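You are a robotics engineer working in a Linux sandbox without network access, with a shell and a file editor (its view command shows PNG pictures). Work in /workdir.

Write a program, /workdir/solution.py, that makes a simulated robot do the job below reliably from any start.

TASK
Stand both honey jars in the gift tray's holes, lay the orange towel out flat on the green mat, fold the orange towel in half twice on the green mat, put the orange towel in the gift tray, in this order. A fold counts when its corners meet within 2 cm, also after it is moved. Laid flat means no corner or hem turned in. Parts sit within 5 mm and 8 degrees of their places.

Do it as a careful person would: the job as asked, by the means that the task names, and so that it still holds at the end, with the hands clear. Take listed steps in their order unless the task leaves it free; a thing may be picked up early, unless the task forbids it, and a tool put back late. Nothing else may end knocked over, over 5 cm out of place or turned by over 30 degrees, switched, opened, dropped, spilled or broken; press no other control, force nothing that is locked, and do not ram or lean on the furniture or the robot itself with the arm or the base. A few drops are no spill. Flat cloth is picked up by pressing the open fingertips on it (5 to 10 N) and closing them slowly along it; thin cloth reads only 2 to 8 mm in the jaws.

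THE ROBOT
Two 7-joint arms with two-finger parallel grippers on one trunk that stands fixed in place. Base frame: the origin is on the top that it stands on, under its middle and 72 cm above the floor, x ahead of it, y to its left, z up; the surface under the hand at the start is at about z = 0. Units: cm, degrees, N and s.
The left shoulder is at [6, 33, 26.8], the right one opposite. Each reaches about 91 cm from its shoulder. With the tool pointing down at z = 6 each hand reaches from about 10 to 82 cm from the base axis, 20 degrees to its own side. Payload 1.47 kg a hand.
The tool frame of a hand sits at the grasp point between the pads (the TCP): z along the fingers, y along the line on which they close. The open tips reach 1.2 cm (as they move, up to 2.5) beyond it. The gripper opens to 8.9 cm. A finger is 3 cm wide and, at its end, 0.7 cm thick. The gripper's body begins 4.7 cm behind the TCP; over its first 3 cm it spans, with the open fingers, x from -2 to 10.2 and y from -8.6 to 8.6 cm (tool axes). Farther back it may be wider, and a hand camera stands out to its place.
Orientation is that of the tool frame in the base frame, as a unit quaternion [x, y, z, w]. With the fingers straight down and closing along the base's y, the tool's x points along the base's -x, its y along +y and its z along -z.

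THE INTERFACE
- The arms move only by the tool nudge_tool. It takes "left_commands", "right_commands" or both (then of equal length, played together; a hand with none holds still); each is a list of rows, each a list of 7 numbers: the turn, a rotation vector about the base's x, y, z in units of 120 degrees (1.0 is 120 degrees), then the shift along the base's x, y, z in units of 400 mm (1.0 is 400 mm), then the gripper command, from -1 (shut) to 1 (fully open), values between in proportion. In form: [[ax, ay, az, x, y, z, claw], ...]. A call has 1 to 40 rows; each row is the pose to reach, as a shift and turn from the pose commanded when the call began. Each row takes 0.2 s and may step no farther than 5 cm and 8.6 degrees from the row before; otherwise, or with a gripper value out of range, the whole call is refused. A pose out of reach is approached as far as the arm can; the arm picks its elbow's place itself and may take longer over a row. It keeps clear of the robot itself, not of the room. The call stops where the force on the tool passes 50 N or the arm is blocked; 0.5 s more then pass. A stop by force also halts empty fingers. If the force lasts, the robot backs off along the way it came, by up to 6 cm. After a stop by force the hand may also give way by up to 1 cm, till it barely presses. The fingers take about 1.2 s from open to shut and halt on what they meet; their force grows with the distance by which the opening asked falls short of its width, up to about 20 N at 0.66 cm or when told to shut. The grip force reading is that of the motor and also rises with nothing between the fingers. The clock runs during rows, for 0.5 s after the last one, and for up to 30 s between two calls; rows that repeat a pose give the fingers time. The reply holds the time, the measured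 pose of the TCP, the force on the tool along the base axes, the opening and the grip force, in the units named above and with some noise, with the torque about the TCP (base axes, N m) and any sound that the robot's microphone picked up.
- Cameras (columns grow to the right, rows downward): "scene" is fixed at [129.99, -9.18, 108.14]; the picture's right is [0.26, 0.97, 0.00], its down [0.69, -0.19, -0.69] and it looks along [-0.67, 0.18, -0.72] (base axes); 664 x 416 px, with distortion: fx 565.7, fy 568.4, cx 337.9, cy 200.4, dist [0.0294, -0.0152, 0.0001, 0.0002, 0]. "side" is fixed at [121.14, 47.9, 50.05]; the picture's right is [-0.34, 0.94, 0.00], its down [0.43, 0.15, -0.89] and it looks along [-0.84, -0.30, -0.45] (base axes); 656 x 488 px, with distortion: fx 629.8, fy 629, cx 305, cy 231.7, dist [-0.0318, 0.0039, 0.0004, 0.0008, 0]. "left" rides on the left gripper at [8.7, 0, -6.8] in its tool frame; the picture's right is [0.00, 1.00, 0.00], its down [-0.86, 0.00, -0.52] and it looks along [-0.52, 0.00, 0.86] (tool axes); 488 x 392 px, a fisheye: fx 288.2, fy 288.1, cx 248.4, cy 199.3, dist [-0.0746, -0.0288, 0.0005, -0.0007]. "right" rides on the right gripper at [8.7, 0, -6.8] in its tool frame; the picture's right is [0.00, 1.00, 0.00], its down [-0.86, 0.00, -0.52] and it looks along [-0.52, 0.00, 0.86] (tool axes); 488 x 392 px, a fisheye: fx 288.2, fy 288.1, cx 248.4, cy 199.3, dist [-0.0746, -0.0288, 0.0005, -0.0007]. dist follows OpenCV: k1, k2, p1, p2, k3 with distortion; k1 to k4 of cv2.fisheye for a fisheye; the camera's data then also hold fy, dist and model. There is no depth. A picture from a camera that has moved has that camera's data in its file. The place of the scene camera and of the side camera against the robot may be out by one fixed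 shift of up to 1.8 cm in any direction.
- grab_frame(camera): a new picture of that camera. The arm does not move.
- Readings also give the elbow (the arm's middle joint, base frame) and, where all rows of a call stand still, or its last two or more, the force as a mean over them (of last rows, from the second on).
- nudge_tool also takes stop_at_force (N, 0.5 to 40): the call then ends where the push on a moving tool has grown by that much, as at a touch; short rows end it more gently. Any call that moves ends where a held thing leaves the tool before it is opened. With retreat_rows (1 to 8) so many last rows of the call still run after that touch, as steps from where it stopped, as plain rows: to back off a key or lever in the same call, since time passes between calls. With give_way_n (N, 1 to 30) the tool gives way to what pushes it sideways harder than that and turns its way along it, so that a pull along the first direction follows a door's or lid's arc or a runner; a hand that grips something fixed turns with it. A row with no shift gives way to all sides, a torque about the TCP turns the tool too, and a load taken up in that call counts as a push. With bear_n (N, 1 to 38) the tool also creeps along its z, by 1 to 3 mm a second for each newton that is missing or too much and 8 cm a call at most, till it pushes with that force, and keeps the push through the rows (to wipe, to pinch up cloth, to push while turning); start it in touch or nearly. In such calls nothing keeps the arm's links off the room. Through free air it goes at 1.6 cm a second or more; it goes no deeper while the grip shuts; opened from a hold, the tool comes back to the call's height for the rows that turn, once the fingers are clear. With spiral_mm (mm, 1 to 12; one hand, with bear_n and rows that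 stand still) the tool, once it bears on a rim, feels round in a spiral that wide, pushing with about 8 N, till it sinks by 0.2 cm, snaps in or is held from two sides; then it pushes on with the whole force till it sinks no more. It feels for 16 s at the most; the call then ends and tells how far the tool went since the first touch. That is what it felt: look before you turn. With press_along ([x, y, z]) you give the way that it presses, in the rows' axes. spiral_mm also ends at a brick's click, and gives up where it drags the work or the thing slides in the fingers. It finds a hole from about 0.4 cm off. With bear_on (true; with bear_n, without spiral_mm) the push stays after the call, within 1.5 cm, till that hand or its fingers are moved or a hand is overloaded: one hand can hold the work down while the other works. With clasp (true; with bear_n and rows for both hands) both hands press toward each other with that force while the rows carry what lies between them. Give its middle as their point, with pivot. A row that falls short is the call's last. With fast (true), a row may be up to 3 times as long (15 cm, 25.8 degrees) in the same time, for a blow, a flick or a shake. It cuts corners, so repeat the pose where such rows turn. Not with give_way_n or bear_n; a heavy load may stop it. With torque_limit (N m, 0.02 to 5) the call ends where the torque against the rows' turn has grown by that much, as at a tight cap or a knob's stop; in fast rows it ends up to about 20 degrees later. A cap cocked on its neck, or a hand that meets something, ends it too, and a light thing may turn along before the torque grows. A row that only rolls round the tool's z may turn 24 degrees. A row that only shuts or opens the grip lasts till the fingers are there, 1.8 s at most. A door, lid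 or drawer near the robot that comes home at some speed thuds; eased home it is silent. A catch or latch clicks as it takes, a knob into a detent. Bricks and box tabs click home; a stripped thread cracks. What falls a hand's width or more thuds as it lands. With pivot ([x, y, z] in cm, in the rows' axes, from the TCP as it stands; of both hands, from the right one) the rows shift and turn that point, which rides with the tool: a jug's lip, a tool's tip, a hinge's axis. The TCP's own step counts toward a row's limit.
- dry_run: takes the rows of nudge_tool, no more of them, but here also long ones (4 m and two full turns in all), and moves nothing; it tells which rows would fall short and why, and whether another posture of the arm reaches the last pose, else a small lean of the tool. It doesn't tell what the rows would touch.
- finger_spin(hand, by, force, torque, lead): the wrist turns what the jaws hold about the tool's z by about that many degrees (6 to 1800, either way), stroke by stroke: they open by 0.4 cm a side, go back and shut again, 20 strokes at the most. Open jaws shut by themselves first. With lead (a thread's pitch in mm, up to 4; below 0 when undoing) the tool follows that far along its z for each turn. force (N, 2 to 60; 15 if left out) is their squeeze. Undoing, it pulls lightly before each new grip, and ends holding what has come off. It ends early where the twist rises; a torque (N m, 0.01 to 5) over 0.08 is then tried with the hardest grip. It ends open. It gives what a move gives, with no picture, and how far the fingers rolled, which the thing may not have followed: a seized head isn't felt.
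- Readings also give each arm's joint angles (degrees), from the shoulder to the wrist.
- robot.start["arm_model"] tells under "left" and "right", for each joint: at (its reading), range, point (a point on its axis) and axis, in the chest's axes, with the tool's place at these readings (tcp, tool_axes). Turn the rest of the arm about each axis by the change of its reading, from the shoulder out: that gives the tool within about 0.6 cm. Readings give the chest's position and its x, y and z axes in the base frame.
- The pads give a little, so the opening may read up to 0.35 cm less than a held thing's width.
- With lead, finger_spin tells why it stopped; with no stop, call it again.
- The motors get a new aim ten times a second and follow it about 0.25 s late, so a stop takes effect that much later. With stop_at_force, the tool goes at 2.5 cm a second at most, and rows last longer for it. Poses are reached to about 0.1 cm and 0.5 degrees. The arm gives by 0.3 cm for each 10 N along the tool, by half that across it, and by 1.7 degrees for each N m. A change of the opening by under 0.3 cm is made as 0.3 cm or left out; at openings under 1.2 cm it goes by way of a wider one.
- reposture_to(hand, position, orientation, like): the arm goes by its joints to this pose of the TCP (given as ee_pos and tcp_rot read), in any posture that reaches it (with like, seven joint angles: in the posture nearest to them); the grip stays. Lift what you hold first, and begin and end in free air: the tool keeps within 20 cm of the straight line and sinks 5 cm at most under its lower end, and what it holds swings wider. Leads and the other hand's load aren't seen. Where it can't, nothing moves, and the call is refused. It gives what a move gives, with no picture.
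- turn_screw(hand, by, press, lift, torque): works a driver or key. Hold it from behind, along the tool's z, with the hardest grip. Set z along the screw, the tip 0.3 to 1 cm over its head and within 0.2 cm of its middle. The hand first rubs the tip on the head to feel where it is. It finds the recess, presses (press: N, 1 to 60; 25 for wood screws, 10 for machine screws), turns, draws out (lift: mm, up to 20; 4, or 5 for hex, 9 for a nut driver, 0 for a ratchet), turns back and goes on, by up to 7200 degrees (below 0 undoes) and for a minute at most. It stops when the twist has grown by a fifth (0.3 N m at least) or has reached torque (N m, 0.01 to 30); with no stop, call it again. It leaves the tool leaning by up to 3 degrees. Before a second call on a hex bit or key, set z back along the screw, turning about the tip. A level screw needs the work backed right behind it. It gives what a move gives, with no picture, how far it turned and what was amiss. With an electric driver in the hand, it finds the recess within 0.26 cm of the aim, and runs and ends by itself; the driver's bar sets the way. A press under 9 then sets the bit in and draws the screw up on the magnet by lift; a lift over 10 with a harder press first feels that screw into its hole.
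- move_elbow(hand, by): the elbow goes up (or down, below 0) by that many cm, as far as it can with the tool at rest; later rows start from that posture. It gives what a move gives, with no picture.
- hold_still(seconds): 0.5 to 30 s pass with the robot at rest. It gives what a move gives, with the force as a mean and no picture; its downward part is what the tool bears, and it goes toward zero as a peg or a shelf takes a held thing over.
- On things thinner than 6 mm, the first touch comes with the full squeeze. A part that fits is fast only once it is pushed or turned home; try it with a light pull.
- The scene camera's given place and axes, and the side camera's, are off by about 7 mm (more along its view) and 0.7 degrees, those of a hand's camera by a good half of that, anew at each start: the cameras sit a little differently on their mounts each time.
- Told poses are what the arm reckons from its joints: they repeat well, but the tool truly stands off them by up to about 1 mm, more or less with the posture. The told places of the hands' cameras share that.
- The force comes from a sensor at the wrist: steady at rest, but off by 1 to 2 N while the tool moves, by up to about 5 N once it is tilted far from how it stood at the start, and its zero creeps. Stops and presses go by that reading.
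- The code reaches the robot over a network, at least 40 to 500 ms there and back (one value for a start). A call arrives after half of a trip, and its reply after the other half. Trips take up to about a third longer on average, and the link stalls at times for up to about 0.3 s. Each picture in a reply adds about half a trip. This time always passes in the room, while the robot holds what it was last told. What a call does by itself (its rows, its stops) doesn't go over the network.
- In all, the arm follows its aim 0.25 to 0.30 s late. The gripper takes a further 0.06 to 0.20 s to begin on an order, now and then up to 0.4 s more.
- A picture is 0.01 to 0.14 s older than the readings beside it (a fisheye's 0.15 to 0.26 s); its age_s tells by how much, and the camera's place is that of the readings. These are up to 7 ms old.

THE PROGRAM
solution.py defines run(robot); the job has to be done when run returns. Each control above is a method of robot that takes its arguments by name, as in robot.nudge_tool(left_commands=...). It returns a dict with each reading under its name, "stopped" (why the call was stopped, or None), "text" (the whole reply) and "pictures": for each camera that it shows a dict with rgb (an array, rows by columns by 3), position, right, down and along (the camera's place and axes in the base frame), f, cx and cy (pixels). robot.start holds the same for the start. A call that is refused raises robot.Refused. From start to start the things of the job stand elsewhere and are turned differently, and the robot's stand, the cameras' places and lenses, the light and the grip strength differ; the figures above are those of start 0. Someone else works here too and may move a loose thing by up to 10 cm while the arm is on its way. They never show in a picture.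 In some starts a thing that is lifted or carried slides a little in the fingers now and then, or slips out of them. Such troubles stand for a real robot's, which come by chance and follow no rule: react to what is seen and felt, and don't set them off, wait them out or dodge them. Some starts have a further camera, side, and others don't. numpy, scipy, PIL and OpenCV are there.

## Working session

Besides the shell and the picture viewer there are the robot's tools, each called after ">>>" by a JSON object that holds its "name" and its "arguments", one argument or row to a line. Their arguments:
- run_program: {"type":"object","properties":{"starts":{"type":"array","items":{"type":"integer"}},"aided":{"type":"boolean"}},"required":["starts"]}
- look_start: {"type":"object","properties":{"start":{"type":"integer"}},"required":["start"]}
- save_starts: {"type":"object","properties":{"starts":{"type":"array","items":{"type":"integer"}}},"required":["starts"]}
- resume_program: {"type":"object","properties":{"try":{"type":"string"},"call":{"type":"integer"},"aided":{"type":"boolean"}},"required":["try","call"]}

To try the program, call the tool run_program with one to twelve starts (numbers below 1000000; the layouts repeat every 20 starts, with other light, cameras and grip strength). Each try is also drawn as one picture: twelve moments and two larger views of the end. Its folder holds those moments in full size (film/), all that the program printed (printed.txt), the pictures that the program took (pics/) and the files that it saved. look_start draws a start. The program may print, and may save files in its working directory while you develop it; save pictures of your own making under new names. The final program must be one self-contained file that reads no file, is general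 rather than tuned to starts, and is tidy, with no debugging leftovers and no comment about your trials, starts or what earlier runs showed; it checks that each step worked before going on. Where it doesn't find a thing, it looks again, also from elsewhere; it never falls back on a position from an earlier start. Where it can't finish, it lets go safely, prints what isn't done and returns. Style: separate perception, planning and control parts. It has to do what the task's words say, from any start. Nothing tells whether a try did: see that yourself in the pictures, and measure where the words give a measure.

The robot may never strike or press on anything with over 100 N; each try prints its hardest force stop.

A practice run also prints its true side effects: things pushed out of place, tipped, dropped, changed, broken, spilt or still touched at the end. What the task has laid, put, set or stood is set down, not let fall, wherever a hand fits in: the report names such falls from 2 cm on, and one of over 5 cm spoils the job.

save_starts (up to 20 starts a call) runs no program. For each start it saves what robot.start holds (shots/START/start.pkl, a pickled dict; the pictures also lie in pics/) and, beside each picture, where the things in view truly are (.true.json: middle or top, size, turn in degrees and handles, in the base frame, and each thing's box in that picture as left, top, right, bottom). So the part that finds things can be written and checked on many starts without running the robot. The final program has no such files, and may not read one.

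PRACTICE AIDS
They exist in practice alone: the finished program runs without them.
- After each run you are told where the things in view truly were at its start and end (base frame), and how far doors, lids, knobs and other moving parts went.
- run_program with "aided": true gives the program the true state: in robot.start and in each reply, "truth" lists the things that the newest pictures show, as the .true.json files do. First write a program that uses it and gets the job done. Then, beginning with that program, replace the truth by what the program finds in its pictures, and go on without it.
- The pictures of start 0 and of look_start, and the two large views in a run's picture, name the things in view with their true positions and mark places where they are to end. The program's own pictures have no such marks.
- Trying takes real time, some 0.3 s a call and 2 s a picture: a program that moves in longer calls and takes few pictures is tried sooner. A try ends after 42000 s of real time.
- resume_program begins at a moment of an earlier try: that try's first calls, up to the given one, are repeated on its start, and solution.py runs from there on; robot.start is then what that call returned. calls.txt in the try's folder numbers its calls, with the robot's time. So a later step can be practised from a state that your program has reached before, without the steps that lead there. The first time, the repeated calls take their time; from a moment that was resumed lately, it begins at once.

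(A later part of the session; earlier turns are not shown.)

```bash
cd /workdir; python3 dev/s.py 117 | sed -E 's/<[0-9.,]*> //g; s/ R[lr]//g'
```

```text
160: w65 t3 w24 tr t0 w19 S47 t0 w24/27 S39 [31.5x42.7 f0.5 o0.86@271] [31.4x43.1 f0.6 o0.99@301] iron iron [31.4x43.2 f0.4 o1.00@350] [31.3x43.6 f0.3 o1.00@367] sq0.5 SPREAD w27/24 [21.5x31.7 f0.3 F1=0.5,1.0@420] [21.3x31.7 f0.5 F1=0.4,1.0@440] w43/49 [16.1x22.2 f0.7 F2=2.5@488] pr1.3 [21.8x16.1 f0.4 F2=1.2@547] sf(1.2,0.2) sf(0.3,-0.1) [21.8x16.1 f0.3 F2=1.2@560] w81 ta1.2 [21.1x16.0 f1.6 F2=1.1@610] [21.5x16.1 f0.3 F2=1.1@610] sf(1.1,-0.1) sf(0.1,-15.1) pr0.9 [21.2x16.1 f1.7 F2=0.9@634] [21.5x16.1 f0.3 F2=0.9@634] sf(1.0,0.3) sf(0.1,-15.1) PACK END@644 0.9 z1
162: !!take_jar:something beside the jar@98 RIGHT_JAR w88 t0 w16 tr t1 w40 S45 t0 w16/23 S40 [31.5x42.8 f0.6 o0.87@348] [31.6x43.2 f0.4 o0.99@381] iron [31.4x43.2 f0.4 o0.99@414] [31.5x43.5 f0.4 o1.00@432] sq0.3 SPREAD w23/29 [21.6x31.7 f0.2 F1=0.8,0.8@488] [21.4x31.6 f0.3 F1=0.6,0.8@509] w43/29 UNEVEN@534 [21.5x27.9 f0.8 F1=1.7,0.7@546] [21.5x31.2 f0.7 F1=1.5,0.5@563] [21.4x31.8 f0.3 F1=1.4,0.5@582] w43/121 UNEVEN@602 [21.8x25.7 f0.8 F1=1.8,0.5@615] [21.5x31.2 f0.8 F1=1.6,0.5@632] [21.6x31.9 f0.3 F1=1.4,0.5@650] w43/121 UNEVEN@672 !!fold:not come up evenly@680 keep 
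    t0 w23 t18 w32 tr t0 w40 tr t9 w36 tr t0 w36 tr !!take_long_hem:not get opposite corners@932 keep 
    t0 w23 S47 t3 w112/23 S36 [31.5x42.6 f1.5 o0.82@1047] [31.6x43.2 f1.4 o0.99@1079] iron iron [31.3x43.4 f0.8 o1.00@1120] iron [31.2x43.5 f0.7 o0.99@1144] sq0.9 SPREAD w29/23 [21.6x31.5 f0.2 F1=0.4,0.8@1204] [21.4x31.6 f0.4 F1=0.3,0.4@1225] w36/29 UNEVEN@1249 [21.5x26.9 f0.5 F1=1.0,0.7@1262] [21.5x31.1 f1.0 F1=1.0,0.7@1280] [21.5x31.8 f0.3 F1=0.8,0.7@1298] w49/36 [17.1x23.4 f3.2 F2=23.4@1353] !!fold:fold do not meet@1353 keep 
    t0 w32 t8 w23 S39 keep t5 w59 tr t2 w32 tr t3 w29 tr t8 w36 S41 t0 w29/16 S38 [31.5x42.8 f0.8 o0.82@1685] [31.6x43.1 f0.6 o0.99@1716] iron iron [31.4x43.2 f0.4 o0.99@1757] [31.4x43.4 f0.4 o0.98@1775] sq1.0 SPREAD w23/29 [21.6x31.5 f0.3 F1=0.5,1.6@1833] [21.4x31.5 f0.2 F1=0.5,0.4@1854] w40/49 [16.1x21.9 f0.2 F2=1.1@1906] pr1.2 [21.7x16.1 f0.2 F2=1.3@1966] sf(0.6,0.7) sf(0.3,0.3) [21.8x16.1 f0.2 F2=1.3@1980] w65 ta1.1 [21.1x16.0 f0.5 F2=1.3@2038] [21.4x16.1 f0.4 F2=1.3@2038] sf(1.1,0.4) sf(0.2,-15.4) pr1.1 [21.2x16.0 f0.4 F2=1.1@2067] [21.4x16.1 f0.3 F2=1.1@2067] sf(0.9,0.7) sf(0.2,-15.4) PACK END@2075 1.1 z1
165: w71 t0 w24 tr t0 w32 S44 t0 w24/24 S38 [31.5x42.6 f0.5 o0.90@287] [31.6x43.1 f0.7 o0.99@320] iron [31.5x43.2 f0.4 o0.99@354] [31.6x43.6 f0.4 o1.00@373] sq0.6 SPREAD w32/28 [21.7x31.7 f0.2 F1=0.7,1.1@430] [21.5x31.8 f0.5 F1=0.5,1.1@451] w41/120 UNEVEN@472 [21.9x25.6 f1.0 F1=1.2,0.9@485] [21.7x31.2 f0.7 F1=1.0,0.9@503] [21.7x31.9 f0.4 F1=1.1,0.9@521] w41/41 [16.4x22.1 f0.8 F2=2.6@573] pr1.9 [22.0x16.5 f0.8 F2=2.1@635] sf(1.5,1.1) sf(0.5,1.0) [22.1x16.5 f0.8 F2=2.1@650] w69 ta1.8 [21.1x16.4 f0.6 F2=1.5@704] [21.6x16.8 f0.5 F2=1.5@704] sf(1.2,1.3) sf(0.2,-14.8) pr1.4 [21.2x16.1 f0.5 F2=1.4@734] [21.3x16.3 f0.2 F2=1.4@734] sf(0.5,1.2) sf(0.1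,-14.9) PACK END@744 1.4 z1
167: w64 t0 !!gather:the fingers are empty@169 t2 w29 tr t0 w23 S47 t0 w29/23 S36 [31.5x43.0 f1.0 o0.84@290] [31.4x43.0 f0.9 o0.97@319] iron iron [31.3x43.0 f0.8 o0.97@359] iron [31.2x43.0 f0.8 o0.97@381] [31.3x43.5 f0.4 o0.99@398] sq0.3 SPREAD w23/29 [21.5x31.5 f0.2 F1=0.9,0.2@452] [21.4x31.6 f0.2 F1=0.5,0.5@472] w52/48 [16.2x21.6 f0.2 F2=1.0@523] pr1.0 [21.7x16.1 f0.3 F2=0.9@573] sf(0.6,1.0) sf(0.1,0.6) [21.7x16.1 f0.2 F2=0.9@585] w52 ta1.0 [18.3x16.2 f2.7 F2=0.9@643] [19.6x16.2 f1.2 F2=0.9@643] sf(0.7,0.7) sf(0.4,-14.8) pr0.9 [18.3x16.1 f2.7 F2=0.9@666] [19.5x16.2 f1.1 F2=0.9@666] sf(0.4,0.8) sf(0.4,-14.9) pr1.0 [18.4x16.2 f2.6 F2=1.0@688] [19.5x16.3 f1.1 F2=1.0@688] sf(1.2,1.5) sf(0.3,-13.9) !!pack:neatly in the tray@688 keep 
    w116 t3 w29 tr t0 w23 S47 t1 w29/23 S35 [21.1x43.0 f0.2 o0.87@894] [31.4x43.1 f0.8 o0.98@923] iron [31.4x43.1 f0.8 o0.98@945] iron [31.3x43.2 f0.7 o0.99@967] [31.4x43.3 f0.6 o0.99@983] sq0.6 SPREAD w29/23 [21.6x31.5 f0.2 F1=0.9,0.9@1035] [21.4x31.5 f0.3 F1=0.7,0.6@1055] w40/48 [16.1x22.4 f0.7 F2=1.8@1102] !!fold:fold do not meet@1102 keep 
    t0 w20 t0 w20 tr t0 w36 tr t0 w16 S47 t0 w23/16 S38 [31.5x43.0 f0.4 o0.83@1330] [31.2x43.2 f2.1 o0.97@1358] iron [31.2x43.1 f2.2 o0.97@1380] iron [31.2x43.2 f2.2 o0.97@1402] !!spread:does not lie flat@1402 keep 
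    t0 w23 t0 w23 S47 t3 w44/20 S38 [31.5x43.0 f0.8 o0.78@1536] [31.3x43.0 f1.3 o0.97@1564] iron [31.2x43.1 f1.3 o0.98@1586] !!spread:does not lie flat@1586 END@1591 52.8 z0
168: w81 t1 !!gather:the fingers are empty@154 t2 w23 tr t1 w16 !!take_long_hem:the fingers are empty@217 keep 
    t0 w23 S47 t0 w23/31 S35 [20.3x42.4 f1.7 o0.82@326] [31.6x43.2 f1.2 o0.99@353] iron [31.5x43.2 f0.4 o0.99@375] [31.4x43.5 f0.4 o1.00@392] sq1.1 SPREAD w23/29 [21.6x31.6 f0.3 F1=0.4,0.8@441] [21.4x31.6 f0.2 F1=0.2,0.4@461] w36/47 [16.2x22.2 f0.9 F2=2.4@508] pr1.3 [21.8x16.2 f0.7 F2=1.3@562] sf(1.1,0.3) sf(0.3,0.8) [21.9x16.2 f0.6 F2=1.3@574] w68 ta1.2 [21.2x15.9 f0.5 F2=0.9@622] [21.4x16.1 f0.4 F2=0.9@622] sf(0.8,0.0) sf(0.2,-15.2) PACK END@631 0.9 z1
169: !!take_jar:something beside the jar@56 RIGHT_JAR w117 t1 w27 tr t1 !!gather:the fingers are empty@257 t0 w33 S45 t0 w27/27 S34 [31.5x38.2 f2.1 o0.83@343] [31.5x38.9 f0.9 o0.88@373] !!spread:does not lie flat@373 keep 
    t0 w33 t6 w33 tr t4 w33 S41 t3 w24/33 S30 keep !!take_long_hem:hold a long hem@556 keep 
    t3 w63 S45 t2 w24/27 S35 [31.5x37.1 f0.5 o0.76@659] [31.7x39.5 f1.4 o0.90@686] !!spread:does not lie flat@686 keep 
    t0 w33 t3 w21 tr t0 w36 S47 t0 w24/36 S37 [31.5x41.0 f1.7 o0.86@871] [31.6x42.6 f5.0 o0.94@899] iron iron [31.4x43.0 f1.6 o0.99@935] iron [31.3x43.2 f0.8 o0.99@957] sq0.9 SPREAD w27/27 [21.6x31.6 f0.3 F1=0.7,0.4@1012] [21.4x31.7 f0.1 F1=0.3,0.5@1032] w39/45 [16.3x22.1 f0.7 F2=2.3@1081] pr1.2 [21.9x16.2 f0.5 F2=1.2@1138] sf(1.1,0.4) sf(0.3,0.7) [22.0x16.2 f0.5 F2=1.2@1150] w87 ta1.2 [19.4x16.2 f2.1 F2=1.2@1198] [19.9x16.1 f0.5 F2=1.2@1198] sf(1.1,0.2) sf(0.8,-15.1) pr0.9 [19.2x16.2 f1.9 F2=0.9@1222] [19.8x16.1 f0.5 F2=0.9@1222] sf(0.9,0.3) sf(0.8,-15.1) pr1.0 [19.3x16.2 f1.8 F2=1.0@1246] [19.7x16.1 f0.5 F2=1.0@1246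] sf(0.6,0.7) sf(0.7,-15.1) !!pack:neatly in the tray@1246 keep 
    w108 t10 w45 tr t3 w33 S43 t0 !!gather:the fingers are empty@1417 t0 w33/36 S36 [31.5x42.3 f2.2 o0.88@1466] [31.5x43.0 f2.7 o0.97@1493] iron [30.9x43.2 f2.8 o0.96@1516] iron [30.7x43.0 f0.9 o0.94@1540] !!spread:does not lie flat@1540 END@1545 51.9 z0
172: w64 t0 w35 tr t0 !!gather:the fingers are empty@209 t0 w29 S46 t0 w32/29 S36 [31.5x35.3 f1.9 o0.77@304] !!spread:did not open out@304 keep 
    t6 w19 tr t3 t1 w32 tr t0 w24 S46 t0 !!gather:the fingers are empty@499 t0 w32/29 S35 [21.0x42.2 f1.0 o0.84@551] [31.7x43.2 f1.3 o1.00@580] stop(from after the)@590 iron iron iron [31.4x43.0 f0.5 o0.98@636] [31.1x43.0 f0.4 o0.98@654] sq1.7 SPREAD w29/29 [21.6x31.5 f0.3 F1=1.4,1.6@713] [21.4x31.5 f0.2 F1=0.5,0.6@734] w35/45 [16.2x22.4 f1.1 F2=3.0@783] pr2.5 [21.8x16.2 f1.2 F2=2.7@842] sf(1.6,0.2) sf(0.4,0.8) [21.7x16.2 f1.2 F2=2.7@856] w67 ta2.7 [21.2x15.8 f0.6 F2=2.2@917] [21.5x16.0 f0.9 F2=2.2@917] sf(1.3,-0.4) sf(0.2,-15.3) pr1.6 [21.4x15.8 f0.6 F2=1.6@944] [21.6x15.9 f0.5 F2=1.6@944] sf(0.8,0.0) sf(0.2,-15.3) PACK END@952 1.6 z1
173: w72 t3 w21 tr t1 w32 S45 t0 w21/29 S42 keep !!take_long_hem:hold a long hem@251 keep 
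    t2 w29 tr t3 t2 w112 tr t2 w25 S47 t0 w21/25 S37 [31.5x42.4 f0.8 o0.80@446] [31.6x43.2 f1.2 o0.99@474] iron [31.2x43.4 f0.9 o0.99@496] iron [31.1x43.3 f1.0 o0.98@518] !!spread:does not lie flat@518 keep 
    t0 w32 t2 w32 S47 t0 w32/15 S38 [31.5x43.0 f1.3 o0.87@655] [31.5x43.1 f1.3 o0.98@683] iron iron [31.3x43.3 f0.6 o0.98@720] [31.0x43.2 f0.4 o0.98@737] sq1.5 SPREAD w29/32 [21.6x31.4 f0.3 F1=1.3,0.7@787] [21.5x31.6 f0.2 F1=0.6,0.5@807] w47/29 UNEVEN@829 [21.6x29.1 f0.7 F1=1.2,1.7@840] [21.6x31.4 f0.8 F1=1.2,1.8@856] w44/36 [16.8x22.0 f1.1 F2=3.1@904] !!fold:fold do not meet@904 keep 
    t0 w44 t10 w36 tr t5 w32 tr t2 w40 S45 t0 !!gather:the fingers are empty@1105 t0 w32/40 S33 [21.9x42.3 f1.0 o0.85@1153] [31.7x43.1 f1.2 o0.98@1181] iron iron [31.4x43.4 f0.4 o1.00@1219] [31.3x43.4 f0.3 o0.98@1236] sq1.0 SPREAD w29/29 [21.6x31.6 f0.3 F1=0.9,1.7@1285] [21.5x31.7 f0.2 F1=0.7,1.5@1305] w36/29 UNEVEN@1327 [21.6x28.2 f0.4 F1=1.2,1.9@1337] [21.6x31.1 f0.8 F1=1.1,1.8@1354] [21.6x31.8 f0.3 F1=1.1,1.7@1370] w40/40 [16.6x21.8 f0.9 F2=2.5@1416] pr2.5 [21.9x16.6 f1.0 F2=2.6@1472] sf(1.8,2.1) sf(0.3,0.7) pr2.7 [21.8x16.6 f1.0 F2=2.7@1495] sf(1.8,2.2) sf(0.4,0.7) !!fold_twice:folds do not meet@1495 keep 
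    t20 w29 t6 w29 tr t1 w32 S47 t0 w29/29 S37 [31.5x43.0 f0.8 o0.88@1677] [31.4x43.1 f1.4 o0.97@1705] iron iron iron [31.3x43.3 f0.4 o0.98@1757] [31.2x43.4 f0.3 o0.97@1773] sq1.0 SPREAD w29/32 [21.6x31.5 f0.3 F1=1.2,1.4@1824] [21.5x31.7 f0.3 F1=1.0,1.4@1843] w40/61 [16.1x21.8 f0.5 F2=1.8@1891] pr1.6 [21.8x16.1 f0.4 F2=1.7@1946] sf(0.8,1.1) sf(0.2,0.5) [21.8x16.1 f0.5 F2=1.7@1958] w68 ta1.7 [20.7x16.1 f0.7 F2=1.5@2006] [20.8x16.2 f0.4 F2=1.5@2006] sf(0.8,0.8) sf(0.1,-14.9) PACK END@2014 1.5 z1
175: w108 t0 w20 tr t0 w41 S47 t0 w20/28 S39 [31.5x42.3 f0.7 o0.88@265] [31.6x43.2 f0.6 o0.99@295] iron [31.4x43.3 f0.3 o0.99@326] [31.4x43.5 f0.3 o0.98@343] sq0.8 SPREAD w28/28 [21.5x31.6 f0.2 F1=1.9,0.9@406] [21.4x31.7 f0.4 F1=0.9,0.9@426] w36/120 UNEVEN@446 [21.8x25.8 f0.8 F1=1.6,0.8@457] [21.7x31.2 f1.1 F1=1.5,0.9@473] [21.7x31.9 f0.7 F1=1.5,0.9@490] w41/120 UNEVEN@517 [21.8x26.0 f0.8 F1=1.2,0.9@528] [21.8x31.1 f1.5 F1=1.3,1.0@545] [21.8x32.0 f0.6 F1=1.3,1.0@561] w43/120 UNEVEN@581 !!fold:not come up evenly@587 keep 
    t0 w24 t0 !!gather:the fingers are empty@660 t0 w48 S47 t1 w32/48 S23 keep !!take_long_hem:hold a long hem@744 keep 
    t0 w41 S42 t0 w20/36 S38 [16.9x36.4 f1.8 o0.49@844] !!spread:did not open out@844 keep 
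    t1 w41 tr t0 w20 S42 t0 w32/20 S35 [31.5x42.9 f0.9 o0.81@994] [31.5x43.3 f1.0 o0.98@1024] iron iron iron [31.0x43.3 f1.6 o0.97@1089] iron [31.1x43.4 f1.7 o0.97@1111] !!spread:does not lie flat@1111 keep 
    t0 w24 t1 w43 S43 t0 w28/43 S36 [21.7x31.6 f2.5 o0.50@1248] !!spread:did not open out@1248 keep 
    t0 w24 tr t4 w36 S38 keep t1 w36 tr t9 t0 w24 tr t0 w24 S47 t0 w28/28 S38 [31.5x42.8 f0.5 o0.84@1546] [31.5x43.2 f0.8 o1.00@1575] iron [31.5x43.1 f0.4 o0.99@1597] sq0.8 SPREAD w32/28 [21.5x31.5 f0.3 F1=1.0,0.8@1657] [21.4x31.6 f0.2 F1=0.7,0.7@1677] w36/48 [16.0x21.9 f0.6 F2=1.3@1724] pr1.4 [21.8x16.0 f0.6 F2=1.5@1781] sf(0.5,0.8) sf(1.1,-0.6) [21.9x16.0 f0.6 F2=1.5@1794] w88 ta1.7 [20.7x15.9 f1.3 F2=2.0@1849] [21.1x16.1 f0.8 F2=2.0@1849] sf(0.7,1.0) sf(0.0,-15.2) pr2.0 [20.7x15.8 f1.4 F2=2.0@1874] [21.1x16.0 f0.7 F2=2.0@1874] sf(0.5,1.2) sf(-0.0,-15.2) PACK END@1882 2.0 z1
176: w63 t7 w33 tr t1 w41 S44 t0 w33/41 S37 [21.3x43.0 f0.7 o0.76@301] [31.4x43.2 f0.9 o0.97@332] iron iron [31.3x43.3 f0.9 o0.98@376] [31.4x43.5 f0.5 o0.99@394] sq0.3 SPREAD w30/33 [21.6x31.6 f0.3 F1=0.4,0.6@448] [21.5x31.8 f0.3 F1=0.4,0.6@469] w41/22 UNEVEN@490 [21.8x26.1 f0.8 F1=1.7,0.8@502] [21.5x31.0 f0.9 F1=1.4,0.8@520] [21.6x31.8 f0.3 F1=1.3,0.7@538] w44/126 UNEVEN@559 [21.7x25.7 f1.1 F1=1.5,0.6@571] [21.5x30.9 f1.2 F1=1.3,0.6@589] [21.6x31.9 f0.3 F1=1.2,0.7@607] w44/44 [16.4x22.1 f0.5 F2=2.3@656] pr1.3 [21.7x16.4 f0.4 F2=1.5@713] sf(1.3,0.6) sf(0.4,0.9) [21.7x16.4 f0.4 F2=1.5@726] w85 ta1.4 [21.3x16.2 f0.7 F2=1.3@778] [21.4x16.4 f0.4 F2=1.3@778] sf(1.1,0.5) sf(0.1,-15.0) pr1.1 [21.3x16.1 f0.6 F2=1.1@802] [21.3x16.3 f0.3 F2=1.1@802] sf(0.7,0.6) sf(0.1,-15.0) PACK END@810 1.1 z1
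177: w72 t1 !!gather:the fingers are empty@166 t0 w24 tr t1 w36 S46 t0 w24/24 S37 [31.5x43.0 f0.9 o0.87@293] [31.4x43.2 f0.7 o0.98@322] iron [31.5x43.2 f0.6 o0.98@344] [31.3x43.6 f0.7 o0.99@361] sq0.7 SPREAD w28/24 [21.5x31.6 f0.5 F1=2.2,0.6@414] [21.4x31.7 f0.3 F1=1.1,0.5@434] w40/64 [16.2x21.5 f0.4 F2=1.6@485] pr1.6 [21.4x16.2 f0.4 F2=1.7@536] sf(0.6,1.0) sf(0.2,0.6) [21.6x16.2 f0.3 F2=1.7@548] w68 ta1.7 [21.2x16.1 f0.5 F2=1.9@597] [21.4x16.2 f0.3 F2=1.9@597] sf(0.7,0.7) sf(0.2,-15.2) PACK END@608 1.9 z1
179: w73 t7 w35 tr t0 w19 S41 t0 w32/27 S37 [31.5x37.5 f0.4 o0.72@267] [31.3x38.8 f2.1 o0.89@297] !!spread:does not lie flat@297 keep 
    t0 w27 t0 w32 S42 t7 w35/32 S37 [31.5x38.1 f1.1 o0.46@427] !!spread:did not open out@427 keep 
    t13 w24 tr t1 w41 tr t6 w32 S35 keep t1 w32 tr t0 w24 S45 t0 w32/27 S36 [31.5x39.6 f1.2 o0.72@705] [31.0x41.1 f1.3 o0.93@736] iron iron iron iron [31.0x43.0 f1.4 o0.92@815] iron iron [31.0x43.0 f0.4 o0.98@856] [31.1x43.0 f0.4 o0.99@872] sq0.5 SPREAD w24/24 [21.6x31.6 f0.2 F1=1.8,0.9@923] [21.4x31.6 f0.2 F1=0.9,0.9@943] w41/41 [16.2x22.1 f0.4 F2=2.3@989] pr1.8 [21.8x16.2 f0.4 F2=1.9@1047] sf(1.4,0.2) sf(0.5,0.5) [21.9x16.2 f0.3 F2=1.9@1059] w84 ta1.8 [19.2x16.1 f2.4 F2=1.8@1109] [19.8x16.2 f0.6 F2=1.8@1109] sf(1.6,0.3) sf(0.6,-14.7) pr1.7 [19.0x16.0 f2.3 F2=1.7@1133] [19.6x16.2 f0.6 F2=1.7@1133] sf(1.1,0.3) sf(0.6,-14.7) pr6.8 [19.1x15.9 f2.2 F2=1.8@1157] [19.8x16.0 f0.6 F2=1.8@1157] sf(1.2,0.4) sf(0.4,-14.8) !!pack:neatly in the tray@1157 keep 
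    w27 t4 w27 tr t5 w19 tr t0 w27 S42 t4 w24/32 S32 !!spread:where it should be@1398 keep 
    t0 w24 tr t1 w35 S41 t0 w24/19 S38 [31.5x42.6 f1.0 o0.83@1536] [31.2x42.6 f1.3 o0.97@1564] iron iron [30.9x43.0 f0.4 o0.97@1612] [31.0x43.2 f0.4 o0.97@1629] sq1.3 SPREAD w27/27 [21.6x31.4 f0.3 F1=0.3,0.5@1680] [21.4x31.5 f0.3 F1=0.2,0.4@1701] w32/27 UNEVEN@1723 [21.4x27.6 f1.0 F1=0.8,0.3@1734] [21.4x31.0 f0.6 F1=0.8,0.4@1752] [21.5x31.6 f0.2 F1=0.7,0.2@1769] w27/27 UNEVEN@1791 [21.4x26.3 f0.6 F1=0.8,0.3@1803] [21.6x31.4 f0.5 F1=0.5,0.3@1820] w35/51 [15.7x22.0 f0.9 F2=1.3@1870] pr1.3 [21.7x15.6 f0.7 F2=1.2@1927] sf(0.6,0.3) sf(0.6,-0.6) [21.9x15.6 f0.8 F2=1.2@1940] w73 ta1.3 [20.8x15.6 f1.1 F2=1.3@1990] [20.9x15.6 f1.1 F2=1.3@1990] sf(0.2,0.1) sf(0.5,-15.6) PACK END@1998 1.3 z1
```

```bash
cd /workdir; ls; wc -l src/*.py; cat dev/build.sh; cat dev/x4.py | head -150
```

```text
data.jsonl
dev
keep
log.txt
pics
runs
shots
solution.py
src
start0
   58 src/a_head.py
  478 src/b_perception.py
  284 src/c_planning.py
  252 src/d_control.py
  520 src/e_job.py
 1592 total
#!/bin/bash
# usage: build.sh [dev files...]
cd /workdir; cat src/[a-e]_*.py "$@" > solution.py; python3 -m pyflakes solution.py 2>/dev/null; python3 -c "import solution"
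LIMIT=1500
_recover=Job.recover
def recover(s,**k):
    if s.hands.readings['time']>LIMIT: raise Setback('dev limit')
    CUR['cycle']=CUR.get('cycle',0)+1; _recover(s,**k); log('note |')
Job.recover=recover
```

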